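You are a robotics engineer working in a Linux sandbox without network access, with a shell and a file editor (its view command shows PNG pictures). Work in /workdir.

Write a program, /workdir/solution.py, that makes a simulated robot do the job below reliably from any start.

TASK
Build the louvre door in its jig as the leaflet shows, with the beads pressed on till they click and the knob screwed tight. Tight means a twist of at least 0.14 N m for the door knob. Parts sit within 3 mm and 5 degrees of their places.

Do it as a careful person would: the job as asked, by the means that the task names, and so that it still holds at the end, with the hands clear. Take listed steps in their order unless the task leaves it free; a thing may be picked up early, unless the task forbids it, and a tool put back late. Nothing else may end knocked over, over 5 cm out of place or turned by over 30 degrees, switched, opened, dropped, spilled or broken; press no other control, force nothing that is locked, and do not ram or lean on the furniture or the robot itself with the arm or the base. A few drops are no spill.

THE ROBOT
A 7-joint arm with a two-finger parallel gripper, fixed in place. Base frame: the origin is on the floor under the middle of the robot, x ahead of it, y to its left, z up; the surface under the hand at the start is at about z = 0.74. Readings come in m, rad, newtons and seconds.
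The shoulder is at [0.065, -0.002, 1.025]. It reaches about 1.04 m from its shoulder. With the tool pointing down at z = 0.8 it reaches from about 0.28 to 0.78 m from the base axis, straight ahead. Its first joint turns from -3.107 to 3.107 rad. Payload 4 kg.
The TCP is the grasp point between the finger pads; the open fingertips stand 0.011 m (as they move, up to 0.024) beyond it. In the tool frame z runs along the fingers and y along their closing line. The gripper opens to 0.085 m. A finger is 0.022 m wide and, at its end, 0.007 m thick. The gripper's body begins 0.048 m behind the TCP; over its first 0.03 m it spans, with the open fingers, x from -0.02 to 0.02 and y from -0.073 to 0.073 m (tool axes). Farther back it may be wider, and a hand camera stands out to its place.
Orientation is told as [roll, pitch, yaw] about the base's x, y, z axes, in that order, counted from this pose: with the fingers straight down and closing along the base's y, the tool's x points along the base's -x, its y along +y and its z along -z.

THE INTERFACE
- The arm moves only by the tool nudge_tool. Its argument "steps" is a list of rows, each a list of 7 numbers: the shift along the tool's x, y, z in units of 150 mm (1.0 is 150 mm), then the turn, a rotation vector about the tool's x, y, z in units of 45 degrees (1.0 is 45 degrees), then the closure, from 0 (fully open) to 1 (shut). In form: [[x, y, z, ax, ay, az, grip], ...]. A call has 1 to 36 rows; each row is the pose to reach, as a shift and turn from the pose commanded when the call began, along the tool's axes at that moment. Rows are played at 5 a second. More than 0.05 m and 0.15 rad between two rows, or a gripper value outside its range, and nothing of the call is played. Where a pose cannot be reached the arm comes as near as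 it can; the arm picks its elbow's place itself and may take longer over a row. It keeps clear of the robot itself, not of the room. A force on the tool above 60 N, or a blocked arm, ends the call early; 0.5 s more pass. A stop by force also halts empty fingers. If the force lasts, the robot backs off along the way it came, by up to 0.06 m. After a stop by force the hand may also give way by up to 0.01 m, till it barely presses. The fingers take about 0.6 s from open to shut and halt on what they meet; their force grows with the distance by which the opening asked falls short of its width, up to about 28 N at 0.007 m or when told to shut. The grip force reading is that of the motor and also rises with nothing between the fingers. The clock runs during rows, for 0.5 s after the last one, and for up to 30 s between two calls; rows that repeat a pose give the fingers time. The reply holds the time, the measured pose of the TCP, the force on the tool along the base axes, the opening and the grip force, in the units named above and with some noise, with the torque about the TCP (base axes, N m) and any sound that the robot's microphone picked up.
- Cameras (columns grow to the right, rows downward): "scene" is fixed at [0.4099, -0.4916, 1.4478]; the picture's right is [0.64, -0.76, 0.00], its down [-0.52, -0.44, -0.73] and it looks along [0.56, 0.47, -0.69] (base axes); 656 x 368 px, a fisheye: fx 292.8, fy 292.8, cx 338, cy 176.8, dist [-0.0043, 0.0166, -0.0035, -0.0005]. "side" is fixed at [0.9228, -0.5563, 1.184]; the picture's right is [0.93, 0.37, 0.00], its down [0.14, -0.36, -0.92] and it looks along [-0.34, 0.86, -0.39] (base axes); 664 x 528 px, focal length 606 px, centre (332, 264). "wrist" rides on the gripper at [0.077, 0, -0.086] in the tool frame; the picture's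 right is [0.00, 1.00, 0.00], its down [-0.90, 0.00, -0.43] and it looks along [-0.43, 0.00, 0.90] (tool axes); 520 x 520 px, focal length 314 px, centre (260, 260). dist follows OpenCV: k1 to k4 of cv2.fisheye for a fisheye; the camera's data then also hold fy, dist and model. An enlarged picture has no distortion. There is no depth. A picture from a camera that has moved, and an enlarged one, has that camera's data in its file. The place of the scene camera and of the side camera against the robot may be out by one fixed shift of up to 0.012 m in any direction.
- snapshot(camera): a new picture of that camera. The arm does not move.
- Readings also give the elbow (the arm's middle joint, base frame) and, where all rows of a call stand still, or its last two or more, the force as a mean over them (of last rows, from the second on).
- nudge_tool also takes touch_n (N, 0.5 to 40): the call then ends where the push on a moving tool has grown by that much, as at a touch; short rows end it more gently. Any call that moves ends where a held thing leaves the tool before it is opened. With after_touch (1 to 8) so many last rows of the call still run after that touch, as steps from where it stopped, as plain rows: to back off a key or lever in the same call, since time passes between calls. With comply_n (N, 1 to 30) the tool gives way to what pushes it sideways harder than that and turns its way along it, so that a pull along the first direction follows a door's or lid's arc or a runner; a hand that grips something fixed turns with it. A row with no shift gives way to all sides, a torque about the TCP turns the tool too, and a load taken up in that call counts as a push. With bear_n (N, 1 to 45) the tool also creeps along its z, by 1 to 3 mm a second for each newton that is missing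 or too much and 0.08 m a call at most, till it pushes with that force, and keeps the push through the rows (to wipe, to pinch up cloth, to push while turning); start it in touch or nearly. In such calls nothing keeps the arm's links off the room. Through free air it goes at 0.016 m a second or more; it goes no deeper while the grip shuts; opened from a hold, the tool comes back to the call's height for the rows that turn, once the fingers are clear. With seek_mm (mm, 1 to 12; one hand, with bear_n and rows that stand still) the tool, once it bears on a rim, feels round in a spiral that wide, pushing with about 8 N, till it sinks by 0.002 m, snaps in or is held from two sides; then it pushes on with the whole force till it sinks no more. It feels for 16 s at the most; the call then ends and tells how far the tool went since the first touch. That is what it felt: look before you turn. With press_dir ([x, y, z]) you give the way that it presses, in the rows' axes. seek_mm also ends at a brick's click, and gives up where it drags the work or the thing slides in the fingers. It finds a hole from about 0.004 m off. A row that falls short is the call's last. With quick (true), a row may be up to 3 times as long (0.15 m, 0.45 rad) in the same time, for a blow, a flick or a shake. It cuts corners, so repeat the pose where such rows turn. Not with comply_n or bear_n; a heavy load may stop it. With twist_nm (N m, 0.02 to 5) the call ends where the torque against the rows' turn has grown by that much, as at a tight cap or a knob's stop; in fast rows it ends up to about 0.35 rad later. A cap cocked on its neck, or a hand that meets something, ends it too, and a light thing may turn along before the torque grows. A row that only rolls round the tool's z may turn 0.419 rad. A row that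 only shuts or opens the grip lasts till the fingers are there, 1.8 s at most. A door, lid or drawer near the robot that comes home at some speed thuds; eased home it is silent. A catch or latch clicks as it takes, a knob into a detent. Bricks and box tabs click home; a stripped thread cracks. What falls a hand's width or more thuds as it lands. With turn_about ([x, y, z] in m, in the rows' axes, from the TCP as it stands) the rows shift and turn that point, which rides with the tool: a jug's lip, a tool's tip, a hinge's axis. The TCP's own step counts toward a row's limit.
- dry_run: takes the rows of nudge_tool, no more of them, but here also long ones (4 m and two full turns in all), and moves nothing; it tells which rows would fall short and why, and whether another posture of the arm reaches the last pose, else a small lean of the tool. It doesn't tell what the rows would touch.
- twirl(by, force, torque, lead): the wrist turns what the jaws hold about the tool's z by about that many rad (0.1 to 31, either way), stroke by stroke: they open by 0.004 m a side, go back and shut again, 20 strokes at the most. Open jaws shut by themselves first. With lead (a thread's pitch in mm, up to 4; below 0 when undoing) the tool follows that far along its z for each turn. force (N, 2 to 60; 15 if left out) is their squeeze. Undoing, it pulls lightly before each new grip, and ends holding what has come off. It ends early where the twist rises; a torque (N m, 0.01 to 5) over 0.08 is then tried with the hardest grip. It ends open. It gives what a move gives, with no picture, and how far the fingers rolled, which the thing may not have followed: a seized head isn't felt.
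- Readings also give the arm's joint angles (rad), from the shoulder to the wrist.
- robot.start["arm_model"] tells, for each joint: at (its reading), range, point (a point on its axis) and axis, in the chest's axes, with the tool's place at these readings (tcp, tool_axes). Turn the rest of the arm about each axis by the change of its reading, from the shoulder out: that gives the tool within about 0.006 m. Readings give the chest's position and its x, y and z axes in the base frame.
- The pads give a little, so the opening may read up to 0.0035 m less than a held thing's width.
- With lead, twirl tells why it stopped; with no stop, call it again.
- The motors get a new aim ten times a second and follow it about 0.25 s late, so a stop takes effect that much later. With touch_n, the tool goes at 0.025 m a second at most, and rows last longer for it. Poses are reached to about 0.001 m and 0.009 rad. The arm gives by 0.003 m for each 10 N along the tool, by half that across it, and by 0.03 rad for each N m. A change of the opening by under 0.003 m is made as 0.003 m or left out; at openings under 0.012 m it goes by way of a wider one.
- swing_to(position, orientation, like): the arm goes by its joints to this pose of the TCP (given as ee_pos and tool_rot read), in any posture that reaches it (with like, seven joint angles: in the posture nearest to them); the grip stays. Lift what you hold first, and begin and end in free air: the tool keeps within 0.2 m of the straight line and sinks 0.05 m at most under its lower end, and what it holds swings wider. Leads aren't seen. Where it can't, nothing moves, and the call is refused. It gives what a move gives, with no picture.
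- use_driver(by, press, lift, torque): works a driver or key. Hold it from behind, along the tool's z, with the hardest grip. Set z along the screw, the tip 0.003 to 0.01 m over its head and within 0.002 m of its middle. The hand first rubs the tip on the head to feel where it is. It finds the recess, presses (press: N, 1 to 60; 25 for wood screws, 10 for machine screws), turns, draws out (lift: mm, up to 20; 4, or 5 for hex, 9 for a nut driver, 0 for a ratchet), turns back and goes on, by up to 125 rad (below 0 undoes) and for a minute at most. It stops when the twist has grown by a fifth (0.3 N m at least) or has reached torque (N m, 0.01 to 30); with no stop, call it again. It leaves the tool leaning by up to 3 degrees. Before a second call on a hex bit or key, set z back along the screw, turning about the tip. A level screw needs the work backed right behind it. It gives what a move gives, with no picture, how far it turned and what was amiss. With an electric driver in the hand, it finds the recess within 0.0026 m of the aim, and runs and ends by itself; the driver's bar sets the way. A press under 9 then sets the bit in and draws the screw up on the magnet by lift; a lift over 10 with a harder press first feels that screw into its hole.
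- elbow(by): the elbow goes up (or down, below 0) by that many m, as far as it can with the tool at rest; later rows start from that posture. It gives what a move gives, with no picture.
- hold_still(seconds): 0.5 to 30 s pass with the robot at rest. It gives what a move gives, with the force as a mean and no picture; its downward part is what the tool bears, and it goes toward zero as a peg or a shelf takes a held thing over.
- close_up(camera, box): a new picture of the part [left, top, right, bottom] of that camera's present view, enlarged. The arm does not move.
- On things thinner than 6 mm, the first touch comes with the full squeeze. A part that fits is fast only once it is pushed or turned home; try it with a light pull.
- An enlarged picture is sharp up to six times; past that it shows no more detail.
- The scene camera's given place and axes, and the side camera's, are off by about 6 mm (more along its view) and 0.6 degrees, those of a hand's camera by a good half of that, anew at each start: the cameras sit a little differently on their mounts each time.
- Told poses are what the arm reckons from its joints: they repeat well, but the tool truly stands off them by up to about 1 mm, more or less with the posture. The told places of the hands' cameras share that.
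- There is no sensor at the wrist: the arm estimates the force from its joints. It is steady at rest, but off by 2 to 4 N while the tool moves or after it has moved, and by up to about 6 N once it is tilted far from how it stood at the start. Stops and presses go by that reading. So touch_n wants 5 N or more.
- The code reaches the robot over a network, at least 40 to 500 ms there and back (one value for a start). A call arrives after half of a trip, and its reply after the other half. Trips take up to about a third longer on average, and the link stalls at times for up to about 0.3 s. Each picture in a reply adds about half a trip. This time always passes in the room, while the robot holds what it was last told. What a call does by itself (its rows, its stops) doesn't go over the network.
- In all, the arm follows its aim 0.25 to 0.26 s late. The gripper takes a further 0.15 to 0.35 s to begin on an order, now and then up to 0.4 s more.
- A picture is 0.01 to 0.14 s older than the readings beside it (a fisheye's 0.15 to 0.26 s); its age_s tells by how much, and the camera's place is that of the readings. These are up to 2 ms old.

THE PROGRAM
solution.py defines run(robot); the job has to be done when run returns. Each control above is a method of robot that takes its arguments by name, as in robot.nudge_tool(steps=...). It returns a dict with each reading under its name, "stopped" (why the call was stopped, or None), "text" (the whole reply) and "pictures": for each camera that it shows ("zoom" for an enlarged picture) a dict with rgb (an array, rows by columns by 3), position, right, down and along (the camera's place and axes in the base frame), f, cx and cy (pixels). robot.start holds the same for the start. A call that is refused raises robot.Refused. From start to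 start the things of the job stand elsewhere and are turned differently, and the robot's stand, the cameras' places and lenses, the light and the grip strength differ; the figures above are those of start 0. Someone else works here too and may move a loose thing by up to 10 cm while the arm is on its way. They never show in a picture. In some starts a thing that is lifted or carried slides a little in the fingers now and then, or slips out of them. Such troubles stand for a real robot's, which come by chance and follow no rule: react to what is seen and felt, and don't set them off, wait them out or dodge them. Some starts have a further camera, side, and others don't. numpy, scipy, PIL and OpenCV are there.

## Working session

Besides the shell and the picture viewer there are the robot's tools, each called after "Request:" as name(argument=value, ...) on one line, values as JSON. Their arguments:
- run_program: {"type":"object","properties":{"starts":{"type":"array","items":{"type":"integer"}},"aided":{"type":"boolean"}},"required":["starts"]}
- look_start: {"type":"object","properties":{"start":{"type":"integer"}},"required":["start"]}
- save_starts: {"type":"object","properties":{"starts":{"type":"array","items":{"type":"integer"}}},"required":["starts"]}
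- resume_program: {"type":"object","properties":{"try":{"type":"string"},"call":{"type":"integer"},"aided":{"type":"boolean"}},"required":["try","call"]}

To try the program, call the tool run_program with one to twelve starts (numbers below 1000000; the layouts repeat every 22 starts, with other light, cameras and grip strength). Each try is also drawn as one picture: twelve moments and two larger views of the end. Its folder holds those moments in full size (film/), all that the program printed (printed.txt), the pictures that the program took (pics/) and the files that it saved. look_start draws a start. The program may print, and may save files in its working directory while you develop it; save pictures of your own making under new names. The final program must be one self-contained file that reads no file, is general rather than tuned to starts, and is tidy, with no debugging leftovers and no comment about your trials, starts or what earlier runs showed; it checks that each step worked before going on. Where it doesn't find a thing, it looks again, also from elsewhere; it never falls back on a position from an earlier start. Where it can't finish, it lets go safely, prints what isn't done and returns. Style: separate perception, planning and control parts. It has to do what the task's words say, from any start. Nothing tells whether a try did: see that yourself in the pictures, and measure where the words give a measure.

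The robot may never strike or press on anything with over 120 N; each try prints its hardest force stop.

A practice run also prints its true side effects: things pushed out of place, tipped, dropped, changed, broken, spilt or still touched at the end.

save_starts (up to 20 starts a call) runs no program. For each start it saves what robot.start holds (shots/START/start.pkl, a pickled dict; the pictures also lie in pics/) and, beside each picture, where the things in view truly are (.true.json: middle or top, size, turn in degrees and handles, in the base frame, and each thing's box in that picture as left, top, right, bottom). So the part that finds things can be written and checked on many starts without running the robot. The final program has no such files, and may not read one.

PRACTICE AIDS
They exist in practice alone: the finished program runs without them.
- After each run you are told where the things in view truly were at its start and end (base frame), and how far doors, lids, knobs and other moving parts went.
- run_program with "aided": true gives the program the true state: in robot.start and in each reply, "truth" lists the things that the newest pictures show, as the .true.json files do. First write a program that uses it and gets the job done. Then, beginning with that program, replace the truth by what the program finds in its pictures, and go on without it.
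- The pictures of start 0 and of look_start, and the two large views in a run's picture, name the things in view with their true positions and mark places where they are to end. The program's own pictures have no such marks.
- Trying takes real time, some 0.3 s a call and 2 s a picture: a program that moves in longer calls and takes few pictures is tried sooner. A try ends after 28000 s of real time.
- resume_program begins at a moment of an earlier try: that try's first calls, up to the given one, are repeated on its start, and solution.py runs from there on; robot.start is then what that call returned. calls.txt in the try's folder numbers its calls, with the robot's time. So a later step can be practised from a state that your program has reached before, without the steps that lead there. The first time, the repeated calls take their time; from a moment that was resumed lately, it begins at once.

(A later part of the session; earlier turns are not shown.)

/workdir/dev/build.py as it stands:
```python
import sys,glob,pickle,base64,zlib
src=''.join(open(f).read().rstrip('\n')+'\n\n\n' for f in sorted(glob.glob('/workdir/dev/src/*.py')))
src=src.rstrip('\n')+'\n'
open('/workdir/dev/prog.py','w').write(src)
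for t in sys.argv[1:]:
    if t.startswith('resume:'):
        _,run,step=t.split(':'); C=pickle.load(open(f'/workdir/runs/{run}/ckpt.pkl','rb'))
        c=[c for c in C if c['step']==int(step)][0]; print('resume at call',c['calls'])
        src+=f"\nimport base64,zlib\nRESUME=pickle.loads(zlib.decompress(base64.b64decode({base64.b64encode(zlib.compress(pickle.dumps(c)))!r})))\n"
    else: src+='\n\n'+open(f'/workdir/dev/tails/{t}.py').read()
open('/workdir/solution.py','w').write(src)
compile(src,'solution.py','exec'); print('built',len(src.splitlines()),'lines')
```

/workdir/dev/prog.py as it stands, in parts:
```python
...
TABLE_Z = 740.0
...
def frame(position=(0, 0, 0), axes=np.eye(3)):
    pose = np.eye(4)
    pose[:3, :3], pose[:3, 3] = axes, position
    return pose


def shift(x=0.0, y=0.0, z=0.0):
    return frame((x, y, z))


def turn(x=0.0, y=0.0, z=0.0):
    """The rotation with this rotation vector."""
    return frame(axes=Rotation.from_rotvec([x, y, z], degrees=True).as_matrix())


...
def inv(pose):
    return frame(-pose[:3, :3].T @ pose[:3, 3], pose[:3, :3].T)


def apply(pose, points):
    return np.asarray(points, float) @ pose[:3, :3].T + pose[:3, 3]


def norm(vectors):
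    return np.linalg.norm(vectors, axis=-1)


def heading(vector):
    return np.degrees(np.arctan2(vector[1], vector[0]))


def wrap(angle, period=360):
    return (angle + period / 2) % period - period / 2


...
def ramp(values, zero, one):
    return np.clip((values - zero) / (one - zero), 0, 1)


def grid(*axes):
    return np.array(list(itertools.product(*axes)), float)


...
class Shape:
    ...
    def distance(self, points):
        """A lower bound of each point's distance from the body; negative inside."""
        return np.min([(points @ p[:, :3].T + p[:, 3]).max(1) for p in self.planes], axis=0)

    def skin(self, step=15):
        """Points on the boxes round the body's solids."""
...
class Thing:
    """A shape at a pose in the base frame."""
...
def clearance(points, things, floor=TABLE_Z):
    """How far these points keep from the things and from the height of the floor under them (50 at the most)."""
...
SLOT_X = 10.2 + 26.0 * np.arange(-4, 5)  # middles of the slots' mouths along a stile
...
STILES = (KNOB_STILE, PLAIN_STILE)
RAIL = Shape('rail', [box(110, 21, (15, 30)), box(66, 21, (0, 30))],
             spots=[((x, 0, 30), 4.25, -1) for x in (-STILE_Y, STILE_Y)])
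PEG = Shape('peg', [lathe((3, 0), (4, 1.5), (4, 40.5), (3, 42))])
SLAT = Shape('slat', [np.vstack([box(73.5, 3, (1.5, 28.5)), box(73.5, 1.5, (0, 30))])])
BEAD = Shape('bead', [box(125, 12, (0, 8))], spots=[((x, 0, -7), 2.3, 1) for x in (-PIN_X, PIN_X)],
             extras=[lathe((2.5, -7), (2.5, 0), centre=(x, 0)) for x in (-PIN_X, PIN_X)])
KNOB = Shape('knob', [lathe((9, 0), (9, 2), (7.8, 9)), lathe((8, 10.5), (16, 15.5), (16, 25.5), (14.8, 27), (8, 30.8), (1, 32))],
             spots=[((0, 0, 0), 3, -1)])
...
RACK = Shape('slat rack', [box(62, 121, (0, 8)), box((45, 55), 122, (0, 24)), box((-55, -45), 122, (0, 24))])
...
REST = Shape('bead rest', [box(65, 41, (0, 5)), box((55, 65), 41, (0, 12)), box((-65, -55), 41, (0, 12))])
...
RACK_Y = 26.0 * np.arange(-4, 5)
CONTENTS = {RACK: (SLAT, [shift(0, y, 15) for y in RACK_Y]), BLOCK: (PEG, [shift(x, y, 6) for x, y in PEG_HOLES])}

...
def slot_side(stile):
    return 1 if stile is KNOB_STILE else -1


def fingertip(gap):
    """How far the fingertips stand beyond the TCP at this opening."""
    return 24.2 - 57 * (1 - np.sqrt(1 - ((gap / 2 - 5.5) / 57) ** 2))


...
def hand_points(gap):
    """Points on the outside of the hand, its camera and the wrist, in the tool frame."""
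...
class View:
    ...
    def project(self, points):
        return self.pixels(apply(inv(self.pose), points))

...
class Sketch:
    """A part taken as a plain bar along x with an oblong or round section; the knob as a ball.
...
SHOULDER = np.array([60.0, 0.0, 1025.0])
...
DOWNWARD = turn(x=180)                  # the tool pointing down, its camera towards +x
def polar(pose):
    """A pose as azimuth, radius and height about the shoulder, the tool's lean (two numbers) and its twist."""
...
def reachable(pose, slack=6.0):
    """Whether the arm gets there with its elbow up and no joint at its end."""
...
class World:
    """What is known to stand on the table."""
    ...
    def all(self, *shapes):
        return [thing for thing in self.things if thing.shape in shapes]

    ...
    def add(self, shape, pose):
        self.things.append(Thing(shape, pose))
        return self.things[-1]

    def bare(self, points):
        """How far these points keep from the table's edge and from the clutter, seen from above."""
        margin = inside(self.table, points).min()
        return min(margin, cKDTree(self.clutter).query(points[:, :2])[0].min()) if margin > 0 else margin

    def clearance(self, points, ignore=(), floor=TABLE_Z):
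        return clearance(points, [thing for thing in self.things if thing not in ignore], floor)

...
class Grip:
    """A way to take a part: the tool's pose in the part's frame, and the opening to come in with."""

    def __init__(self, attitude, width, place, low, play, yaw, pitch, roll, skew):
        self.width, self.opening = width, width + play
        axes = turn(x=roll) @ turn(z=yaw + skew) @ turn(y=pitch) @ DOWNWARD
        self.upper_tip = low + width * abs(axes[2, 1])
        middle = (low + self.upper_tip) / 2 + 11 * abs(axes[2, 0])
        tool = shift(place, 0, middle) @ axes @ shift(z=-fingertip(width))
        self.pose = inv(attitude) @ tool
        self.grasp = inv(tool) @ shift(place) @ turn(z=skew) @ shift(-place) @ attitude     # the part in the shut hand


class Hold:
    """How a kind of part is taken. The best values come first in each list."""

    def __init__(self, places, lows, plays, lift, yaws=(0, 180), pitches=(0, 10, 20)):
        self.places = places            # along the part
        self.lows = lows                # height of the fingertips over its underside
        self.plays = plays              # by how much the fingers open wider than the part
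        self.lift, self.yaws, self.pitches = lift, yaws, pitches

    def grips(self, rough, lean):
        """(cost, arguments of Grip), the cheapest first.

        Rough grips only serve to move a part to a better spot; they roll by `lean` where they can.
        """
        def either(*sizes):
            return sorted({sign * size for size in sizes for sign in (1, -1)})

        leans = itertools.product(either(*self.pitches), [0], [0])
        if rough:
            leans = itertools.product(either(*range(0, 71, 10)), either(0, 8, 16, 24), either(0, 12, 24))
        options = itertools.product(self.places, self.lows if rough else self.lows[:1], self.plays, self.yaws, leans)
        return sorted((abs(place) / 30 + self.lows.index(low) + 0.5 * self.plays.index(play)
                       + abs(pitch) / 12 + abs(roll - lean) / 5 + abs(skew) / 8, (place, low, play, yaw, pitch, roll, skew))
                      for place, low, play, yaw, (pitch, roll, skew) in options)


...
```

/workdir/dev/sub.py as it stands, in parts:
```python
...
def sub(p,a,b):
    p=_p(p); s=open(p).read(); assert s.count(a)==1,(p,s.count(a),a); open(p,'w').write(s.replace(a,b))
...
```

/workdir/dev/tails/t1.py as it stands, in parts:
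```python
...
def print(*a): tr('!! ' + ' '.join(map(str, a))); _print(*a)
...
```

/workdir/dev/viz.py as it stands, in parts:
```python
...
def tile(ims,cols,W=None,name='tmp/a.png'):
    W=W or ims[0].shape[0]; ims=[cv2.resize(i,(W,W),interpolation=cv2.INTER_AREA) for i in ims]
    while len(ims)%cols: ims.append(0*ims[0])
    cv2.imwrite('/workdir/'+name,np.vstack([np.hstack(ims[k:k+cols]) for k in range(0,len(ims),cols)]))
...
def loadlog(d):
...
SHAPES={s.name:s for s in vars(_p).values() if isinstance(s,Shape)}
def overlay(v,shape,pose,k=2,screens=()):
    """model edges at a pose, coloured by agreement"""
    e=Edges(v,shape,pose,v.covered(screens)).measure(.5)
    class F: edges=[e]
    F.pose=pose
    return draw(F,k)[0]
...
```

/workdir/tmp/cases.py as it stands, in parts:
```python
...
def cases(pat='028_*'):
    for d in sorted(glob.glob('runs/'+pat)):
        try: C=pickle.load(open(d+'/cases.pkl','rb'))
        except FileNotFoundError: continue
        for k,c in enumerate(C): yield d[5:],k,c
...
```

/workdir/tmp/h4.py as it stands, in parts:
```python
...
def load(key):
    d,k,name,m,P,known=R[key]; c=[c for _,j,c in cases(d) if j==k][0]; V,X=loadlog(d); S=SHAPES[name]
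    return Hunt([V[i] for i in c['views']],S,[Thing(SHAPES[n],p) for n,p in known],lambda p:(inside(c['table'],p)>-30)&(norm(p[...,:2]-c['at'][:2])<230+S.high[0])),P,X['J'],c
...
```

```bash
cd /workdir; cp -r dev/src tmp/src_029; cat tmp/h2.py; cat tmp/cases.py; cat dev/sub.py; cat dev/viz.py; cat dev/tails/x4.py; cat tmp/reg.py | head -60; ls runs | tail -30
```

```text
import sys,glob,time; sys.path.insert(0,'dev'); sys.path.insert(0,'tmp')
from viz import *
from cases import cases
from multiprocessing import Pool
def one(d):
    out=[]; V,X=loadlog(d); extra=[]; J=X['J']
    for _,k,c in cases(d):
        known=[Thing(SHAPES[n],p) for n,p in c['things']]+extra; S=SHAPES[c['name']]
        places=[]
        if S is SLAT: places=[J@shift(x,0,30)@turn(y=45)@turn(z=90)@shift(z=-SLOT_DEPTH) for x in SLOT_X]
        for t in known:
            if t.shape in CONTENTS and CONTENTS[t.shape][0] is S: places+=[t.pose@p for p in CONTENTS[t.shape][1]]
        t=time.time(); H=Hunt([V[i] for i in c['views']],S,known,lambda p:(inside(c['table'],p)>-30)&(norm(p[...,:2]-c['at'][:2])<230+S.high[0])); m,P=H.find(places); t=time.time()-t
        w=World(); w.things=known
        sk=S.skin(4); pen=w.clearance(apply(P,np.vstack([sk[S.distance(sk)<.5],*S.pieces])))
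        print(f"{d[9:]}.{k} {S.name} m={m:.2f} sc={H.score(P):.2f} pen={pen:.1f} at={apply(inv(J)@P,H.sketch.frame[:3,3]).round()} up={P[2,:3].round(2)} off={norm((apply(P,H.sketch.frame[:3,3])-c['at'])[:2]):.0f} t={t:.0f}",flush=True)
        out.append((d,k,S.name,m,P,[(t.shape.name,t.pose) for t in known]))
        if m>1.1: extra.append(Thing(S,P))
    return out
if __name__=='__main__':
    D=sorted({d for d,_,_ in cases()})
    with Pool(2) as p: R=sum(p.map(one,D,1),[])
    pickle.dump(R,open('tmp/h2.pkl','wb'))
import sys,glob; sys.path.insert(0,'dev')
from viz import *
def cases(pat='028_*'):
    for d in sorted(glob.glob('runs/'+pat)):
        try: C=pickle.load(open(d+'/cases.pkl','rb'))
        except FileNotFoundError: continue
        for k,c in enumerate(C): yield d[5:],k,c
if __name__=='__main__':
    ims=[]; last=None
    for d,k,c in cases():
        if not any(n in c['name'] for n in sys.argv[1].split(',')): continue
        if d!=last: V,X=loadlog(d); last=d
        im=V[c['views'][1]].rgb[:400,60:460,::-1].copy(); cv2.putText(im,f"{d[9:]}.{k}",(5,25),0,.8,(0,0,255),2); ims.append(im)
    print(len(ims)); tile(ims,7,260)
def _p(p): return '/workdir/dev/src/'+(p if p.endswith('.py') else p+'.py')
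def sub(p,a,b):
    p=_p(p); s=open(p).read(); assert s.count(a)==1,(p,s.count(a),a); open(p,'w').write(s.replace(a,b))
def between(p,a,b,new):
    p=_p(p); s=open(p).read(); i=s.index(a); j=s.index(b,i) if b else len(s); open(p,'w').write(s[:i]+new+s[j:])
import sys,pickle,time; sys.path.insert(0,'/workdir/dev')
from prog import *
np.set_printoptions(precision=2,suppress=True,linewidth=200)
def draw(fit,k=2,idx=None):
    out=[]
    for e in fit.edges:
        im=cv2.resize(e.view.rgb[...,::-1],None,fx=k,fy=k,interpolation=cv2.INTER_CUBIC)
        im[cv2.resize(e.covered,None,fx=k,fy=k,interpolation=cv2.INTER_NEAREST)>0,0]=90
        px=e.view.project(apply(fit.pose,e.points)); ag=e.agreement(fit.pose)
        for p,a in zip(px,ag): cv2.circle(im,tuple((((p+.5)*k-.5)*16).astype(int)),14,(255,255,0) if a>.5 else (0,0,255),-1,cv2.LINE_AA,4)
        out.append(im)
    return out
def tile(ims,cols,W=None,name='tmp/a.png'):
    W=W or ims[0].shape[0]; ims=[cv2.resize(i,(W,W),interpolation=cv2.INTER_AREA) for i in ims]
    while len(ims)%cols: ims.append(0*ims[0])
    cv2.imwrite('/workdir/'+name,np.vstack([np.hstack(ims[k:k+cols]) for k in range(0,len(ims),cols)]))
def six(T): return difference(np.eye(4),T)
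def loadlog(d):
    L,extra=pickle.load(open(f'/workdir/runs/{d}/log.pkl','rb')); o=Optics()
    class Lazy:
        def __len__(s): return len(L)
        def __getitem__(s,k):
            if isinstance(k,slice): return [s[i] for i in range(len(L))[k]]
            p=L[k]; return View(dict(p,rgb=cv2.imdecode(p['png'],1)),p['gap']*1000,o)
    V=Lazy(); V.optics=o; V.raw=L
    if isinstance(extra,dict) and 'colour' in extra: o.table_colour=extra['colour']; o.mount_error=extra['mount']
    else: o.table_colour=table_colour(V[:12])
    return V,extra
import prog as _p
SHAPES={s.name:s for s in vars(_p).values() if isinstance(s,Shape)}
def overlay(v,shape,pose,k=2,screens=()):
    """model edges at a pose, coloured by agreement"""
    e=Edges(v,shape,pose,v.covered(screens)).measure(.5)
    class F: edges=[e]
    F.pose=pose
    return draw(F,k)[0]
def showfits(d,ids,cols=3,W=620,crop=None):
    V,X=loadlog(d); ims=[]
    for i in ids:
        _,vs,name,guess,pose,scr=X['fits'][i]
        for j in vs:
            im=overlay(V[j],SHAPES[name],pose,2,[Thing(SHAPES[n],p) for n,p in scr])
            if crop: x,y,s=crop; im=im[2*y:2*(y+s),2*x:2*(x+s)].copy()
            cv2.putText(im,f'fit{i} v{j} {name}',(5,25),0,.8,(0,255,255),2); ims.append(im)
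    tile(ims,cols,W)
def showviews(d,ids,cols=3,W=520):
    V,X=loadlog(d); ims=[]
    for j in ids:
        im=V[j].rgb[...,::-1].copy(); cv2.putText(im,f'v{j}',(5,20),0,.6,(0,255,255),2); ims.append(im)
    tile(ims,cols,W)
def world_of(X):
    w=World()
    for n,p in X['things']: w.add(SHAPES[n],p)
    return w
CASES = []
PLAN = {}
def _want(name):
    r = RNG[0]; k = STEP[0]
    if not PLAN:
        PLAN['big'] = r.random() < 0.3
        PLAN['slats'] = set(r.choice(np.arange(8, 17), 4, replace=False))
    if k < 4: return r.uniform(20, 520) if PLAN['big'] else None
    if k < 8: return r.uniform(10, 520) if k >= 5 else None
    if k < 17: return r.uniform(20, 480) if k in PLAN['slats'] else None
    return r.uniform(20, 400)
WANT[0] = _want
def _att2(s, name, step, *a):
    names = [n for n, *_ in _steps(s)] + ['clearing off']; STEP[0] = k = names.index(name) - 1
    tr(f'== {k} {name}')
    if k == 4 and PLAN['big'] or k == 20: return False
    for _ in range(2):
        try:
            if s.arm.held: s.arm.held = None; s.arm.set_gap(s.arm.gap + 10); s.arm.line(shift(z=40) @ s.arm.aim)
            step(*a); return True
        except Dropped as d:
            print(name, d); t = s.handler.taken
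            try:
                s.arm.set_gap(0)
                vs = s.lookout.look_round(np.r_[d.position[:2], TABLE_Z + 25], 240 + t.shape.high[0])
                CASES.append(dict(name=t.shape.name, at=d.position, views=[v.index for v in vs], things=[(t.shape.name, t.pose) for t in s.world.things], table=s.world.table))
                pickle.dump(CASES, open('cases.pkl', 'wb'))
            except Setback as e: print('views', e)
            return True
        except (Setback, RuntimeError, KeyError) as e:
            print(name, repr(e)); s.world.things = [t for t in s.world.things if not (t.astray and t.shape in (SLAT, PEG))]
    return True
Builder.attempt = _att2
# survey perception at other exposures
import sys,glob; sys.path.insert(0,'dev')
from viz import *
from multiprocessing import Pool
cv2.setNumThreads(1)
def one(a):
    d,level=a
    V,X=loadlog(d); n=min(f[1][0] for f in X['fits']); raw=V.raw
    g=np.exp(level-V.optics.table_colour[2]) if level else 1
    o=Optics(); o.mount_error=V.optics.mount_error
    views=[View(dict(p,rgb=np.clip(cv2.imdecode(p['png'],1)*float(g),0,255).astype(np.uint8)),p['gap']*1000,o) for p in raw[:n]]
    o.table_colour=table_colour(views)
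    w=World(); 
    try:
        w.table=table_outline(views)
        w.things=[Thing(LEAFLET,p) for p in search(views,LEAFLET_PATTERN,1,w.table)]
        found=search(views,JIG_PATTERN,1,w.table,w.things)
        je=norm(found[0][:2,3]-X['J'][:2,3]) if found else -1
        w.add(JIG,X['J']); w.add(FENCES,X['J'])
        Lookout(None,w).take_stock(views)
    except Exception as e: return d,level,repr(e),[]
    return d,level,je,[(t.shape.name,t.position[:2]) for t in w.things if t.shape not in(SLAT,PEG,JIG,FENCES)]
runs=[d[5:] for d in sorted(glob.glob('runs/027_*')+glob.glob('runs/022_start[238]')+glob.glob('runs/022_start1[0134]'))] if len(sys.argv)<3 else sys.argv[2:]
levels=[0]+[float(x) for x in sys.argv[1].split(',')]
with Pool(2) as P:
    for d,level,je,T in P.imap(one,[(d,l) for d in runs for l in levels]):
        if not level: ref=T; print(d,len(T),'jig',np.round(je,1),flush=True); continue
        miss=[n for n,p in ref if not any(m==n and norm(p-q)<12 for m,q in T)]
        print('   ',level,len(T),'jig',je if isinstance(je,str) else np.round(je,1),'missing',miss,flush=True)
022_start9
023_start11
023_start14
024_start14
025_start14
026_start14
027_start12
027_start16
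027_start17
027_start18
027_start19
027_start20
027_start21
027_start4
027_start5
027_start6
027_start7
027_start9
028_start0
028_start1
028_start10
028_start13
028_start15
028_start18
028_start2
028_start21
028_start3
028_start6
028_start8
028_start9
```

```bash
cd /workdir; cat > dev/src/32_grips.py <<'EOF'
# ---- grips ---------------------------------------------------------------------------

class Hold:
    """How a kind of part is taken. The best values come first in each list."""

    def __init__(self, places, lows, plays, lift, yaws=(0, 180), pitches=(0, 10, 20)):
        self.places = places            # along the part
        self.lows = lows                # height of the fingertips over its underside
        self.plays = plays              # by how much the fingers open wider than the part
        self.lift, self.yaws, self.pitches = lift, yaws, pitches

    def grips(self, rough, lean):
        """(cost, arguments of Grip), the cheapest first.

        Rough grips only serve to move a part to a better spot; they roll by `lean` where they can.
        """
        def either(*sizes):
            return sorted({sign * size for size in sizes for sign in (1, -1)})

        leans, best = itertools.product(either(*self.pitches), [0], [0]), self.pitches[0]
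        if rough:
            leans, best = itertools.product(either(*range(0, 71, 10)), either(0, 8, 16, 24), either(0, 12, 24)), 0
        options = itertools.product(self.places, self.lows, self.plays, self.yaws, leans)
        return sorted((abs(place) / 30 + self.lows.index(low) + 0.5 * self.plays.index(play) + abs(abs(pitch) - best) / 12
                       + abs(roll - lean) / 5 + abs(skew) / 8, (place, low, play, yaw, pitch, roll, skew))
                      for place, low, play, yaw, (pitch, roll, skew) in options)


ALL_ROUND = tuple(range(0, 360, 45))
HOLDS = {**dict.fromkeys(STILES, Hold((0, -20, 20, -40, 40, -65, 65), (14, 6, 23), (20, 12, 5, 30), 45)),
         RAIL: Hold((0, -25, 25, -50, 50, -70, 70), (14, 6, 23), (20, 10, 5, 32), 45),
         PEG: Hold((0,), (30,), (14, 8), 35, ALL_ROUND),
         SLAT: Hold((0, -15, 15, -30, 30), (21,), (9, 7, 4), 40),
         BEAD: Hold((-28, 28, -50, 50, -75, 75, -100, 100), (1.5, 3), (16, 9, 28, 5), 30),
         KNOB: Hold((0,), (10,), (20, 10, 5), 30, ALL_ROUND, [0])}
# The same for a part that lies on its side or upside down.
FALLEN_HOLDS = {**dict.fromkeys((*STILES, RAIL), Hold((0, -25, 25, -50, 50), (23, 30), (14, 8, 4), 45)),
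                PEG: Hold((5, -5, 0, 10, -10), (0.7, 1.4, 2.1), (14, 8, 4), 35, pitches=(45, 55, 35)),
                SLAT: Hold((0, -15, 15, -30, 30, -50, 50), (0.7, 1.4, 2.1), (14, 8, 4), 40),
                BEAD: Hold((-28, 28, -50, 50, -75, 75), (16, 1.5), (16, 9), 30),
                KNOB: Hold((0,), (3, 7), (20, 10, 5), 30, pitches=(45, 55, 35))}
BACK_OFF = 50.0                         # how far from a grip the hand stops for a last look
LEAD = 45.0                             # from how far a part is brought to its goal, at the most


class Stance:
    """A part taken as standing on one of its sides, with a frame under its middle: z upward, y across the fingers."""

    def __init__(self, shape, pose, turning, shaky=False):
        self.shape, self.pose, self.shaky = shape, pose, shaky
        corners = apply(inv(turning), np.vstack(shape.pieces if shaky else shape.solids))
        low, high = corners.min(0), corners.max(0)
        self.attitude = shift(*-(low + high)[:2] / 2, -low[2]) @ inv(turning)       # the part's pose in that frame
        self.width, self.height = (high - low)[1:]
        self.upright = self.attitude[2, 2] > 0.4
        self.hold = (HOLDS if self.upright else FALLEN_HOLDS)[shape]


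def stances(thing):
    """The ways to regard a part for a grip, the most level one first. A bead that rests on its pins is shaky."""
    shape, pose = thing.shape, thing.pose
    if shape is BEAD and pose[2, 2] > 0.5 and (pose[2, 2] < 0.97 or pose[2, 3] < TABLE_Z + 9.5):
        return [Stance(shape, pose, turn(x=-heading(pose[2, [2, 1]])), shaky=True)]
    axis, poses = np.array((0, 1, 0) if shape in (PEG, KNOB) else (1, 0, 0)), [pose]
    if shape in (PEG, SLAT):
        poses = [twin for twin in (pose, pose @ shift(z=shape.high[2]) @ turn(x=180)) if twin[2, 2] > -0.5]
    sides = sorted(itertools.product(poses, [turn(*angle * axis) for angle in (0, 90, 180, 270)]),
                   key=lambda side: -np.dot(*side)[2, 2])
    return [Stance(shape, *side) for side in sides if np.dot(*side)[2, 2] > 0.55]


class Grip:
    """A way to take a part: the tool's pose in the part's frame, and the opening to come in with."""

    def __init__(self, stance, place, low, play, yaw, pitch, roll, skew):
        self.stance, self.opening = stance, stance.width + play
        axes = turn(x=roll) @ turn(z=yaw + skew) @ turn(y=pitch) @ DOWNWARD
        self.upper_tip = low + stance.width * abs(axes[2, 1])
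        middle = (low + self.upper_tip) / 2 + 11 * abs(axes[2, 0])
        tool = shift(place, 0, middle) @ axes @ shift(z=-fingertip(stance.width))
        self.pose = inv(stance.attitude) @ tool
        self.grasp = inv(tool) @ shift(place) @ turn(z=skew) @ shift(-place) @ stance.attitude      # the part in the shut hand
        self.lift = apply(inv(tool), (0, 0, stance.hold.lift)) - inv(tool)[:3, 3]                   # in the tool frame

    def room(self, world, thing):
        """How clear of everything the hand keeps on its way into this grip; 0 where it cannot get there."""
        tool, hand = self.stance.pose @ self.pose, hand_points(self.opening)
        if self.upper_tip > 0.8 * self.stance.height or not (
                reachable(tool) and reachable(tool @ shift(*self.lift), 2) and reachable(tool @ shift(z=-BACK_OFF))):
            return 0
        ways = [apply(tool @ shift(z=-back), hand) for back in (0, 12, 25, BACK_OFF)]
        return min(world.clearance(np.vstack([*ways, apply(tool, hand_points(self.stance.width))]), [thing]),
                   thing.shape.distance(apply(self.pose, hand)).min())

    def serves(self, world, thing, goal, rough):
        """Whether the hand can bring the part to this pose."""
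        there = goal @ inv(self.grasp)
        before = [shift(z=25) @ there, there @ shift(z=-BACK_OFF)] if rough else [goal @ shift(z=LEAD) @ inv(self.grasp)]
        hand = hand_points(self.stance.width + (self.stance.hold.plays[0] if rough else 0))
        return all(map(reachable, [there, *before])) and world.clearance(apply(there, hand), [thing]) >= 0


def choose_grip(world, thing, goals=None):
    """The best (grip, goal) for a part; goals(stance) lists (cost, pose). Without goals, it is to go to a better spot."""
    rough, best = goals is None, (np.inf, None, None)
    for stance in stances(thing)[:1] if rough else [stance for stance in stances(thing) if not stance.shaky]:
        options = sorted(spots(world, thing, stance) if rough else goals(stance), key=lambda option: option[0])
        for cost, arguments in stance.hold.grips(rough, wrap(heading(stance.attitude[1:3, 1]), 90) / 2):
            if not options or cost + options[0][0] > best[0]:
                break
            grip = Grip(stance, *arguments)
            room = grip.room(world, thing)
            if room < 0.6:
                continue
            cost += 3 * ramp(room, 5, 1) + (polar(stance.pose @ grip.pose)[5] / 110) ** 2
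            for extra, goal in options:
                total = cost + extra + (polar(goal @ inv(grip.grasp))[5] / 110) ** 2
                if total < best[0] and grip.serves(world, thing, goal, rough):
                    best = (total, grip, goal)
    return best[1:]


def spots(world, thing, stance):
    """(cost, pose) for setting a part down where it is easier to take, tipped towards upright if it has to fall over."""
    shape, attitude = thing.shape, stance.attitude
    if shape in (*STILES, RAIL, BEAD) and not stance.upright:
        attitude = turn(x=-np.copysign(55, attitude[2, 1])) @ attitude
    if shape is KNOB and attitude[2, 2] < -0.5:
        attitude = turn(y=90) @ attitude
    attitude = shift(z=-apply(attitude, np.vstack(shape.pieces))[:, 2].min()) @ attitude
    body, options = apply(attitude, shape.skin()), []
    if shape is BEAD:
        for rest, y in itertools.product(world.all(REST), (0, 24, -24)):
            place = rest.pose @ shift(0, y, 12.2)
            if world.clearance(apply(place, body), [thing, rest], floor=0) > 8:
                options.append((abs(y) / 24, place))
    for azimuth, radius, twist in grid(range(-80, 101, 6), (640, 580, 520, 460, 700), range(-90, 91, 30)):
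        place = shift(*SHOULDER[:2], TABLE_Z) @ turn(z=azimuth) @ shift(radius) @ turn(z=twist)
        room = min(world.clearance(apply(place, body), [thing], floor=0), world.bare(apply(place, body)))
        if room > 12 and shape is not BEAD:
            options.append((abs(radius - 620) / 60 + abs(twist) / 45 + (45 - min(room, 45)) / 6, place))
    return [(cost, place @ turn(z=yaw) @ attitude)
            for cost, place in sorted(options, key=lambda option: option[0])[:20] for yaw in (0, 180)]
EOF
python3 - <<'EOF'
import sys; sys.path.insert(0,'/workdir/dev')
from sub import *
sub('10_kit',"CONTENTS = {RACK:","SLOTS = [shift(x, 0, 30) @ turn(y=45) @ turn(z=90) for x in SLOT_X]      # a slat at their mouths, in the jig\nCONTENTS = {RACK:")
EOF
python3 dev/build.py; python3 - <<'EOF'
import sys; sys.path.insert(0,'/workdir/dev')
from viz import *
R=pickle.load(open('/workdir/tmp/h2.pkl','rb'))
import collections
print(collections.Counter(r[2] for r in R))
V,X=loadlog('028_start0'); print(X.keys(), X['J'])
EOF
```

```text
built 1873 lines
Counter({'slat': 29, 'peg': 18, 'bead': 14, 'knob': 7, 'rail': 7, 'knob stile': 3, 'plain stile': 2})
dict_keys(['colour', 'mount', 'J', 'fits', 'things']) [[  0.71   0.71  -0.   518.88]
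 [ -0.71   0.71   0.   307.17]
 [  0.     0.     1.   751.92]
 [  0.     0.     0.     1.  ]]
```

```bash
cd /workdir; cat > tmp/g1.py <<'EOF'
import sys,glob,time; sys.path.insert(0,'dev'); sys.path.insert(0,'tmp')
from viz import *
import prog
from cases import cases
from multiprocessing import Pool
_g=Grip.__init__
def gi(s,st,*a): _g(s,st,*a); s.args=a
Grip.__init__=gi
R=pickle.load(open('tmp/h2.pkl','rb')); CS={(d,k):c for d,k,c in cases()}
JS={d:pickle.load(open(f'runs/{d}/log.pkl','rb'))[1]['J'] for d in {r[0] for r in R}}
def setup(r):
    d,k,name,m,P,known=r; J=JS[d]; S=SHAPES[name]; w=World(); w.things=[Thing(SHAPES[n],p) for n,p in known]
    w.table=CS[d,k]['table']; w.clutter=np.array([[0.,0]])
    if S in (PEG,KNOB): P=P@turn(z=heading(P[2,:2]))
    t=w.add(S,P)
    free=[s for s in SLOTS if not any(o.shape is SLAT and o is not t and norm(apply(o.pose,(0,0,15))-apply(J@s,(0,0,-18.6)))<5 for o in w.things)]
    def goals(st):
        if S is SLAT:
            slot,ways=(free[0],((19.5,0),(8,0))) if st.upright else (free[-1],((12,0),(8,0),(7,4),(7,8)))
            return [(3*i,J@slot@turn(x=tl)@shift(z=-dp)@turn(z=y)) for i,(dp,tl) in enumerate(ways) for y in (0,180)]
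        if S is PEG: return [(0,J@shift(147,88,3 if st.upright else 18)@turn(z=y)) for y in ALL_ROUND] if not any(o.shape is PEG and norm(o.position-apply(J,(147,88,3)))<5 for o in w.things) else []
        if S is KNOB: return [(0,J@shift(0,-101,36)@turn(z=y)) for y in ALL_ROUND]
        if S is BEAD: return [(0,J@shift(0,-78.5,30)@turn(z=y)) for y in (0,180)]
        if S is RAIL: return [(0,J@shift(147,0,0)@turn(z=y)) for y in (90,-90)]
        return [(0,J@shift(0,-88*slot_side(S)))]
    return w,t,goals,J,free
def one(r):
    w,t,goals,J,free=setup(r); d,k,name,m,P,known=r
    t0=time.time(); g,goal=choose_grip(w,t,goals); how='direct'
    if not g: g,goal=choose_grip(w,t); how='rough' if g else 'NONE'
    mid=Sketch(t.shape).frame[:3,3]
    return f"{d[9:]}.{k} {name} m={m:.2f} at={apply(inv(J)@t.pose,mid).round()} up={t.pose[2,:3].round(2)} {how} {g.args if g else ''} goal={apply(inv(J),goal[:3,3]).round(1) if g else ''} {goal[2,2].round(2) if g else ''} free={len(free)} t={time.time()-t0:.0f}"
if __name__=='__main__':
    sel=[r for r in R if any(n in r[2] for n in sys.argv[1].split(','))]
    with Pool(2) as p:
        for s in p.imap(one,sorted(sel,key=lambda r:r[2])): print(s,flush=True)
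EOF
OMP_NUM_THREADS=1 timeout 560 python3 tmp/g1.py slat,peg
```

```text
0.0 peg m=1.31 at=[-239.  113.   -8.] up=[ 1.   -0.   -0.02] direct (-5, 0.7, 14, 0, -35, 0, 0) goal=[147.  88.  18.] 1.0 free=9 t=2
0.1 peg m=0.94 at=[-126.   21.    3.] up=[ 0.99 -0.   -0.14] NONE  goal=  free=9 t=60
0.2 peg m=1.25 at=[-441.  186.   -8.] up=[ 1.   -0.   -0.04] rough (0, 0.7, 14, 180, -30, 0, -24) goal=[-308.8   43.2   -7.9] 0.0 free=9 t=17
1.1 peg m=1.43 at=[-428.  102.   14.] up=[0.01 0.   1.  ] direct (0, 30, 14, 45, 0, 0, 0) goal=[147.  88.   3.] 1.0 free=9 t=0
1.2 peg m=1.54 at=[-374.   50.   -9.] up=[ 1. -0. -0.] direct (0, 1.4, 14, 0, -45, 0, 0) goal=[147.  88.  18.] 1.0 free=9 t=1
10.1 peg m=1.30 at=[-395.  105.    7.] up=[ 0.99  0.   -0.15] rough (-5, 2.1, 14, 0, 10, 0, -12) goal=[-403.7   34.6   -8.8] 0.0 free=9 t=19
10.2 peg m=1.08 at=[-270.  139.   -9.] up=[ 1.    0.   -0.05] rough (-10, 2.1, 14, 0, -50, 0, -24) goal=[-403.7   34.6   -8.8] 0.0 free=9 t=70
10.3 peg m=1.29 at=[-185.  190.   -9.] up=[ 1. -0.  0.] rough (0, 1.4, 14, 180, 0, 0, 0) goal=[-378.5    1.    -8.8] 0.0 free=9 t=7
15.0 peg m=1.45 at=[-237.   86.   -8.] up=[ 1.   -0.   -0.01] direct (-5, 1.4, 14, 0, -35, 0, 0) goal=[147.  88.  18.] 1.0 free=9 t=1
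15.1 peg m=1.38 at=[-428.  102.   13.] up=[ 0.02 -0.    1.  ] direct (0, 30, 14, 180, 0, 0, 0) goal=[147.  88.   3.] 1.0 free=9 t=0
15.2 peg m=1.31 at=[-235.  190.   -8.] up=[ 1.   -0.   -0.02] direct (0, 0.7, 14, 0, -45, 0, 0) goal=[147.  88.  18.] 1.0 free=9 t=3
21.0 peg m=1.46 at=[-281.  143.   -9.] up=[ 1.   -0.    0.01] direct (-10, 1.4, 14, 180, 45, 0, 0) goal=[147.  88.  18.] 1.0 free=9 t=3
21.1 peg m=1.47 at=[-134.  194.   -8.] up=[1.   0.   0.01] direct (0, 1.4, 14, 180, 45, 0, 0) goal=[147.  88.  18.] 1.0 free=9 t=3
3.1 peg m=1.55 at=[-232.  109.   -8.] up=[1.   0.   0.02] direct (0, 0.7, 14, 180, 35, 0, 0) goal=[147.  88.  18.] 1.0 free=9 t=3
8.0 peg m=1.31 at=[-175.   94.   30.] up=[ 0.01 -0.   -1.  ] direct (0, 30, 14, 135, 0, 0, 0) goal=[147.  88.   3.] 1.0 free=9 t=0
8.1 peg m=1.50 at=[-238.  126.   -8.] up=[ 1.   -0.   -0.01] direct (-5, 1.4, 14, 0, -35, 0, 0) goal=[147.  88.  18.] 1.0 free=9 t=2
8.2 peg m=1.39 at=[-307.  169.   -9.] up=[ 1.   -0.    0.02] rough (-5, 1.4, 14, 0, -20, 0, -12) goal=[-324.1   82.4   -7.7] 0.0 free=9 t=21
9.0 peg m=1.29 at=[-313.    2.   -9.] up=[ 1.    0.   -0.03] direct (-5, 1.4, 14, 180, 35, 0, 0) goal=[147.  88.  18.] 1.0 free=9 t=3
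0.3 slat m=1.35 at=[239. -94.  18.] up=[-0.   -0.18  0.98] direct (0, 21, 9, 0, 0, 0, 0) goal=[-107.6    0.    16.2] 0.71 free=9 t=0
0.4 slat m=1.31 at=[-5.  1. 21.] up=[0.   0.94 0.33] NONE  goal=  free=6 t=47
0.5 slat m=1.32 at=[ 94. -15.  22.] up=[-0.22 -0.98  0.01] direct (-30, 0.7, 8, 0, -10, 0, 0) goal=[105.7  -0.   21.5] 0.71 free=6 t=2
1.3 slat m=1.26 at=[176. -24.  25.] up=[ 0. -0.  1.] direct (0, 21, 9, 0, 0, 0, 0) goal=[-107.6    0.    16.2] 0.71 free=9 t=0
1.4 slat m=1.44 at=[-81.   1.  15.] up=[-0.02 -0.72  0.69] direct (0, 21, 9, 180, 0, 0, 0) goal=[-107.6    0.    16.2] 0.71 free=9 t=1
1.5 slat m=1.35 at=[383. -87.  26.] up=[-0. -0. -1.] direct (30, 21, 9, 180, -10, 0, 0) goal=[-107.6    0.    16.2] 0.71 free=8 t=0
10.4 slat m=1.49 at=[ 9. -9.  6.] up=[-0.    1.    0.05] direct (0, 2.1, 14, 180, 0, 0, 0) goal=[105.7   0.   21.5] 0.71 free=9 t=3
10.5 slat m=1.45 at=[ 48. -18.   9.] up=[-0.    0.97  0.26] direct (50, 1.4, 14, 180, -10, 0, 0) goal=[105.7   0.   21.5] 0.71 free=8 t=2
10.6 slat m=1.30 at=[305. -12.  13.] up=[ 0.05 -1.   -0.02] direct (0, 0.7, 14, 180, 0, 0, 0) goal=[105.7   0.   21.5] 0.71 free=8 t=0
15.3 slat m=1.23 at=[146.   1.  44.] up=[-0.    0.02  1.  ] direct (0, 21, 9, 0, 0, 0, 0) goal=[-107.6    0.    16.2] 0.71 free=9 t=0
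15.4 slat m=1.31 at=[127.   2.  34.] up=[-0.01 -1.   -0.01] NONE  goal=  free=6 t=53
15.5 slat m=1.36 at=[207.  -6.  -2.] up=[0.   0.85 0.53] NONE  goal=  free=6 t=46
15.6 slat m=1.30 at=[143. -13.  38.] up=[ 0.   -0.9  -0.44] rough (0, 0.7, 14, 180, -10, 8, -12) goal=[-523.9  105.1   -8.9] 0.0 free=4 t=17
18.0 slat m=0.95 at=[  71. -187.   -1.] up=[-0.25 -0.97 -0.05] direct (0, 0.7, 14, 180, 0, 0, 0) goal=[105.7   0.   21.5] 0.71 free=9 t=0
18.1 slat m=1.25 at=[269. -96.  17.] up=[0.   0.16 0.99] direct (0, 21, 9, 0, 0, 0, 0) goal=[-107.6    0.    16.2] 0.71 free=9 t=0
21.2 slat m=1.48 at=[280. -81.  15.] up=[ 0.01  1.   -0.06] direct (0, 0.7, 14, 0, 0, 0, 0) goal=[105.7  -0.   21.5] 0.71 free=6 t=0
21.3 slat m=1.36 at=[294. -44.  18.] up=[-0.01  0.91  0.41] direct (30, 2.1, 14, 180, 0, 0, 0) goal=[105.7  -0.   21.5] 0.71 free=3 t=2
21.4 slat m=1.30 at=[146.   1.  44.] up=[ 0.01 -0.01  1.  ] direct (0, 21, 9, 180, 0, 0, 0) goal=[-21.5   0.   24.3] 0.71 free=3 t=0
3.2 slat m=1.31 at=[207. -80.  -2.] up=[-0.    0.8   0.61] NONE  goal=  free=9 t=50
3.3 slat m=1.30 at=[147.   0.  30.] up=[ 0. -0.  1.] direct (0, 21, 9, 180, 0, 0, 0) goal=[-99.5   0.   24.3] 0.71 free=8 t=1
3.4 slat m=1.32 at=[164.  -5.  18.] up=[ 0.   -1.    0.05] NONE  goal=  free=6 t=55
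8.3 slat m=0.81 at=[  -0. -217.  -25.] up=[0.01 0.23 0.97] NONE  goal=  free=9 t=40
8.4 slat m=1.35 at=[-80.  -1.  17.] up=[-0.    0.7   0.72] direct (0, 21, 9, 0, 0, 0, 0) goal=[-107.6    0.    16.2] 0.71 free=9 t=0
8.5 slat m=1.28 at=[207. -24.  -2.] up=[-0.    0.81  0.59] NONE  goal=  free=8 t=44
8.6 slat m=1.44 at=[306. -50.  15.] up=[ 0.22 -0.97  0.05] direct (30, 2.1, 14, 0, 0, 0, 0) goal=[105.7  -0.   21.5] 0.71 free=4 t=3
9.1 slat m=1.33 at=[212. -31.  -0.] up=[0.   0.72 0.7 ] NONE  goal=  free=8 t=51
9.2 slat m=1.00 at=[206. -47.   2.] up=[-0.07 -0.79  0.61] NONE  goal=  free=8 t=48
9.3 slat m=1.30 at=[-6. -5. 23.] up=[0.01 0.99 0.16] NONE  goal=  free=7 t=40
9.4 slat m=1.46 at=[ 78. -11.  22.] up=[ 0.21  0.98 -0.01] direct (0, 0.7, 14, 180, 0, 0, 0) goal=[105.7  -0.   21.5] 0.71 free=7 t=2
```

```bash
cd /workdir; cat > tmp/g2.py <<'EOF'
import sys; sys.path.insert(0,'dev'); sys.path.insert(0,'tmp')
from viz import *
from cases import cases
R={(d[9:],k):(d,name,P) for d,k,name,m,P,known in pickle.load(open('tmp/h2.pkl','rb'))}; CS={(d,k):c for d,k,c in cases()}
ims=[]
for key in sys.argv[1:]:
    a,k=key.split('.'); d,name,P=R[a,int(k)]; V,X=loadlog(d); S=SHAPES[name]
    for j in (0,1):
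        v=V[CS[d,int(k)]['views'][j]]; im=overlay(v,S,P,3); c=(v.project(apply(P,Sketch(S).frame[:3,3]))*3).astype(int); h=300
        im=np.pad(im,((h,h),(h,h),(0,0)))[max(c[1],0):max(c[1],0)+2*h,max(c[0],0):max(c[0],0)+2*h].copy(); cv2.putText(im,key,(5,25),0,.9,(0,0,255),2); ims.append(im)
tile(ims,4,450)
EOF
python3 tmp/g2.py 15.5 3.2 9.1 15.4 3.4 10.2
```

```text
(no output)
```

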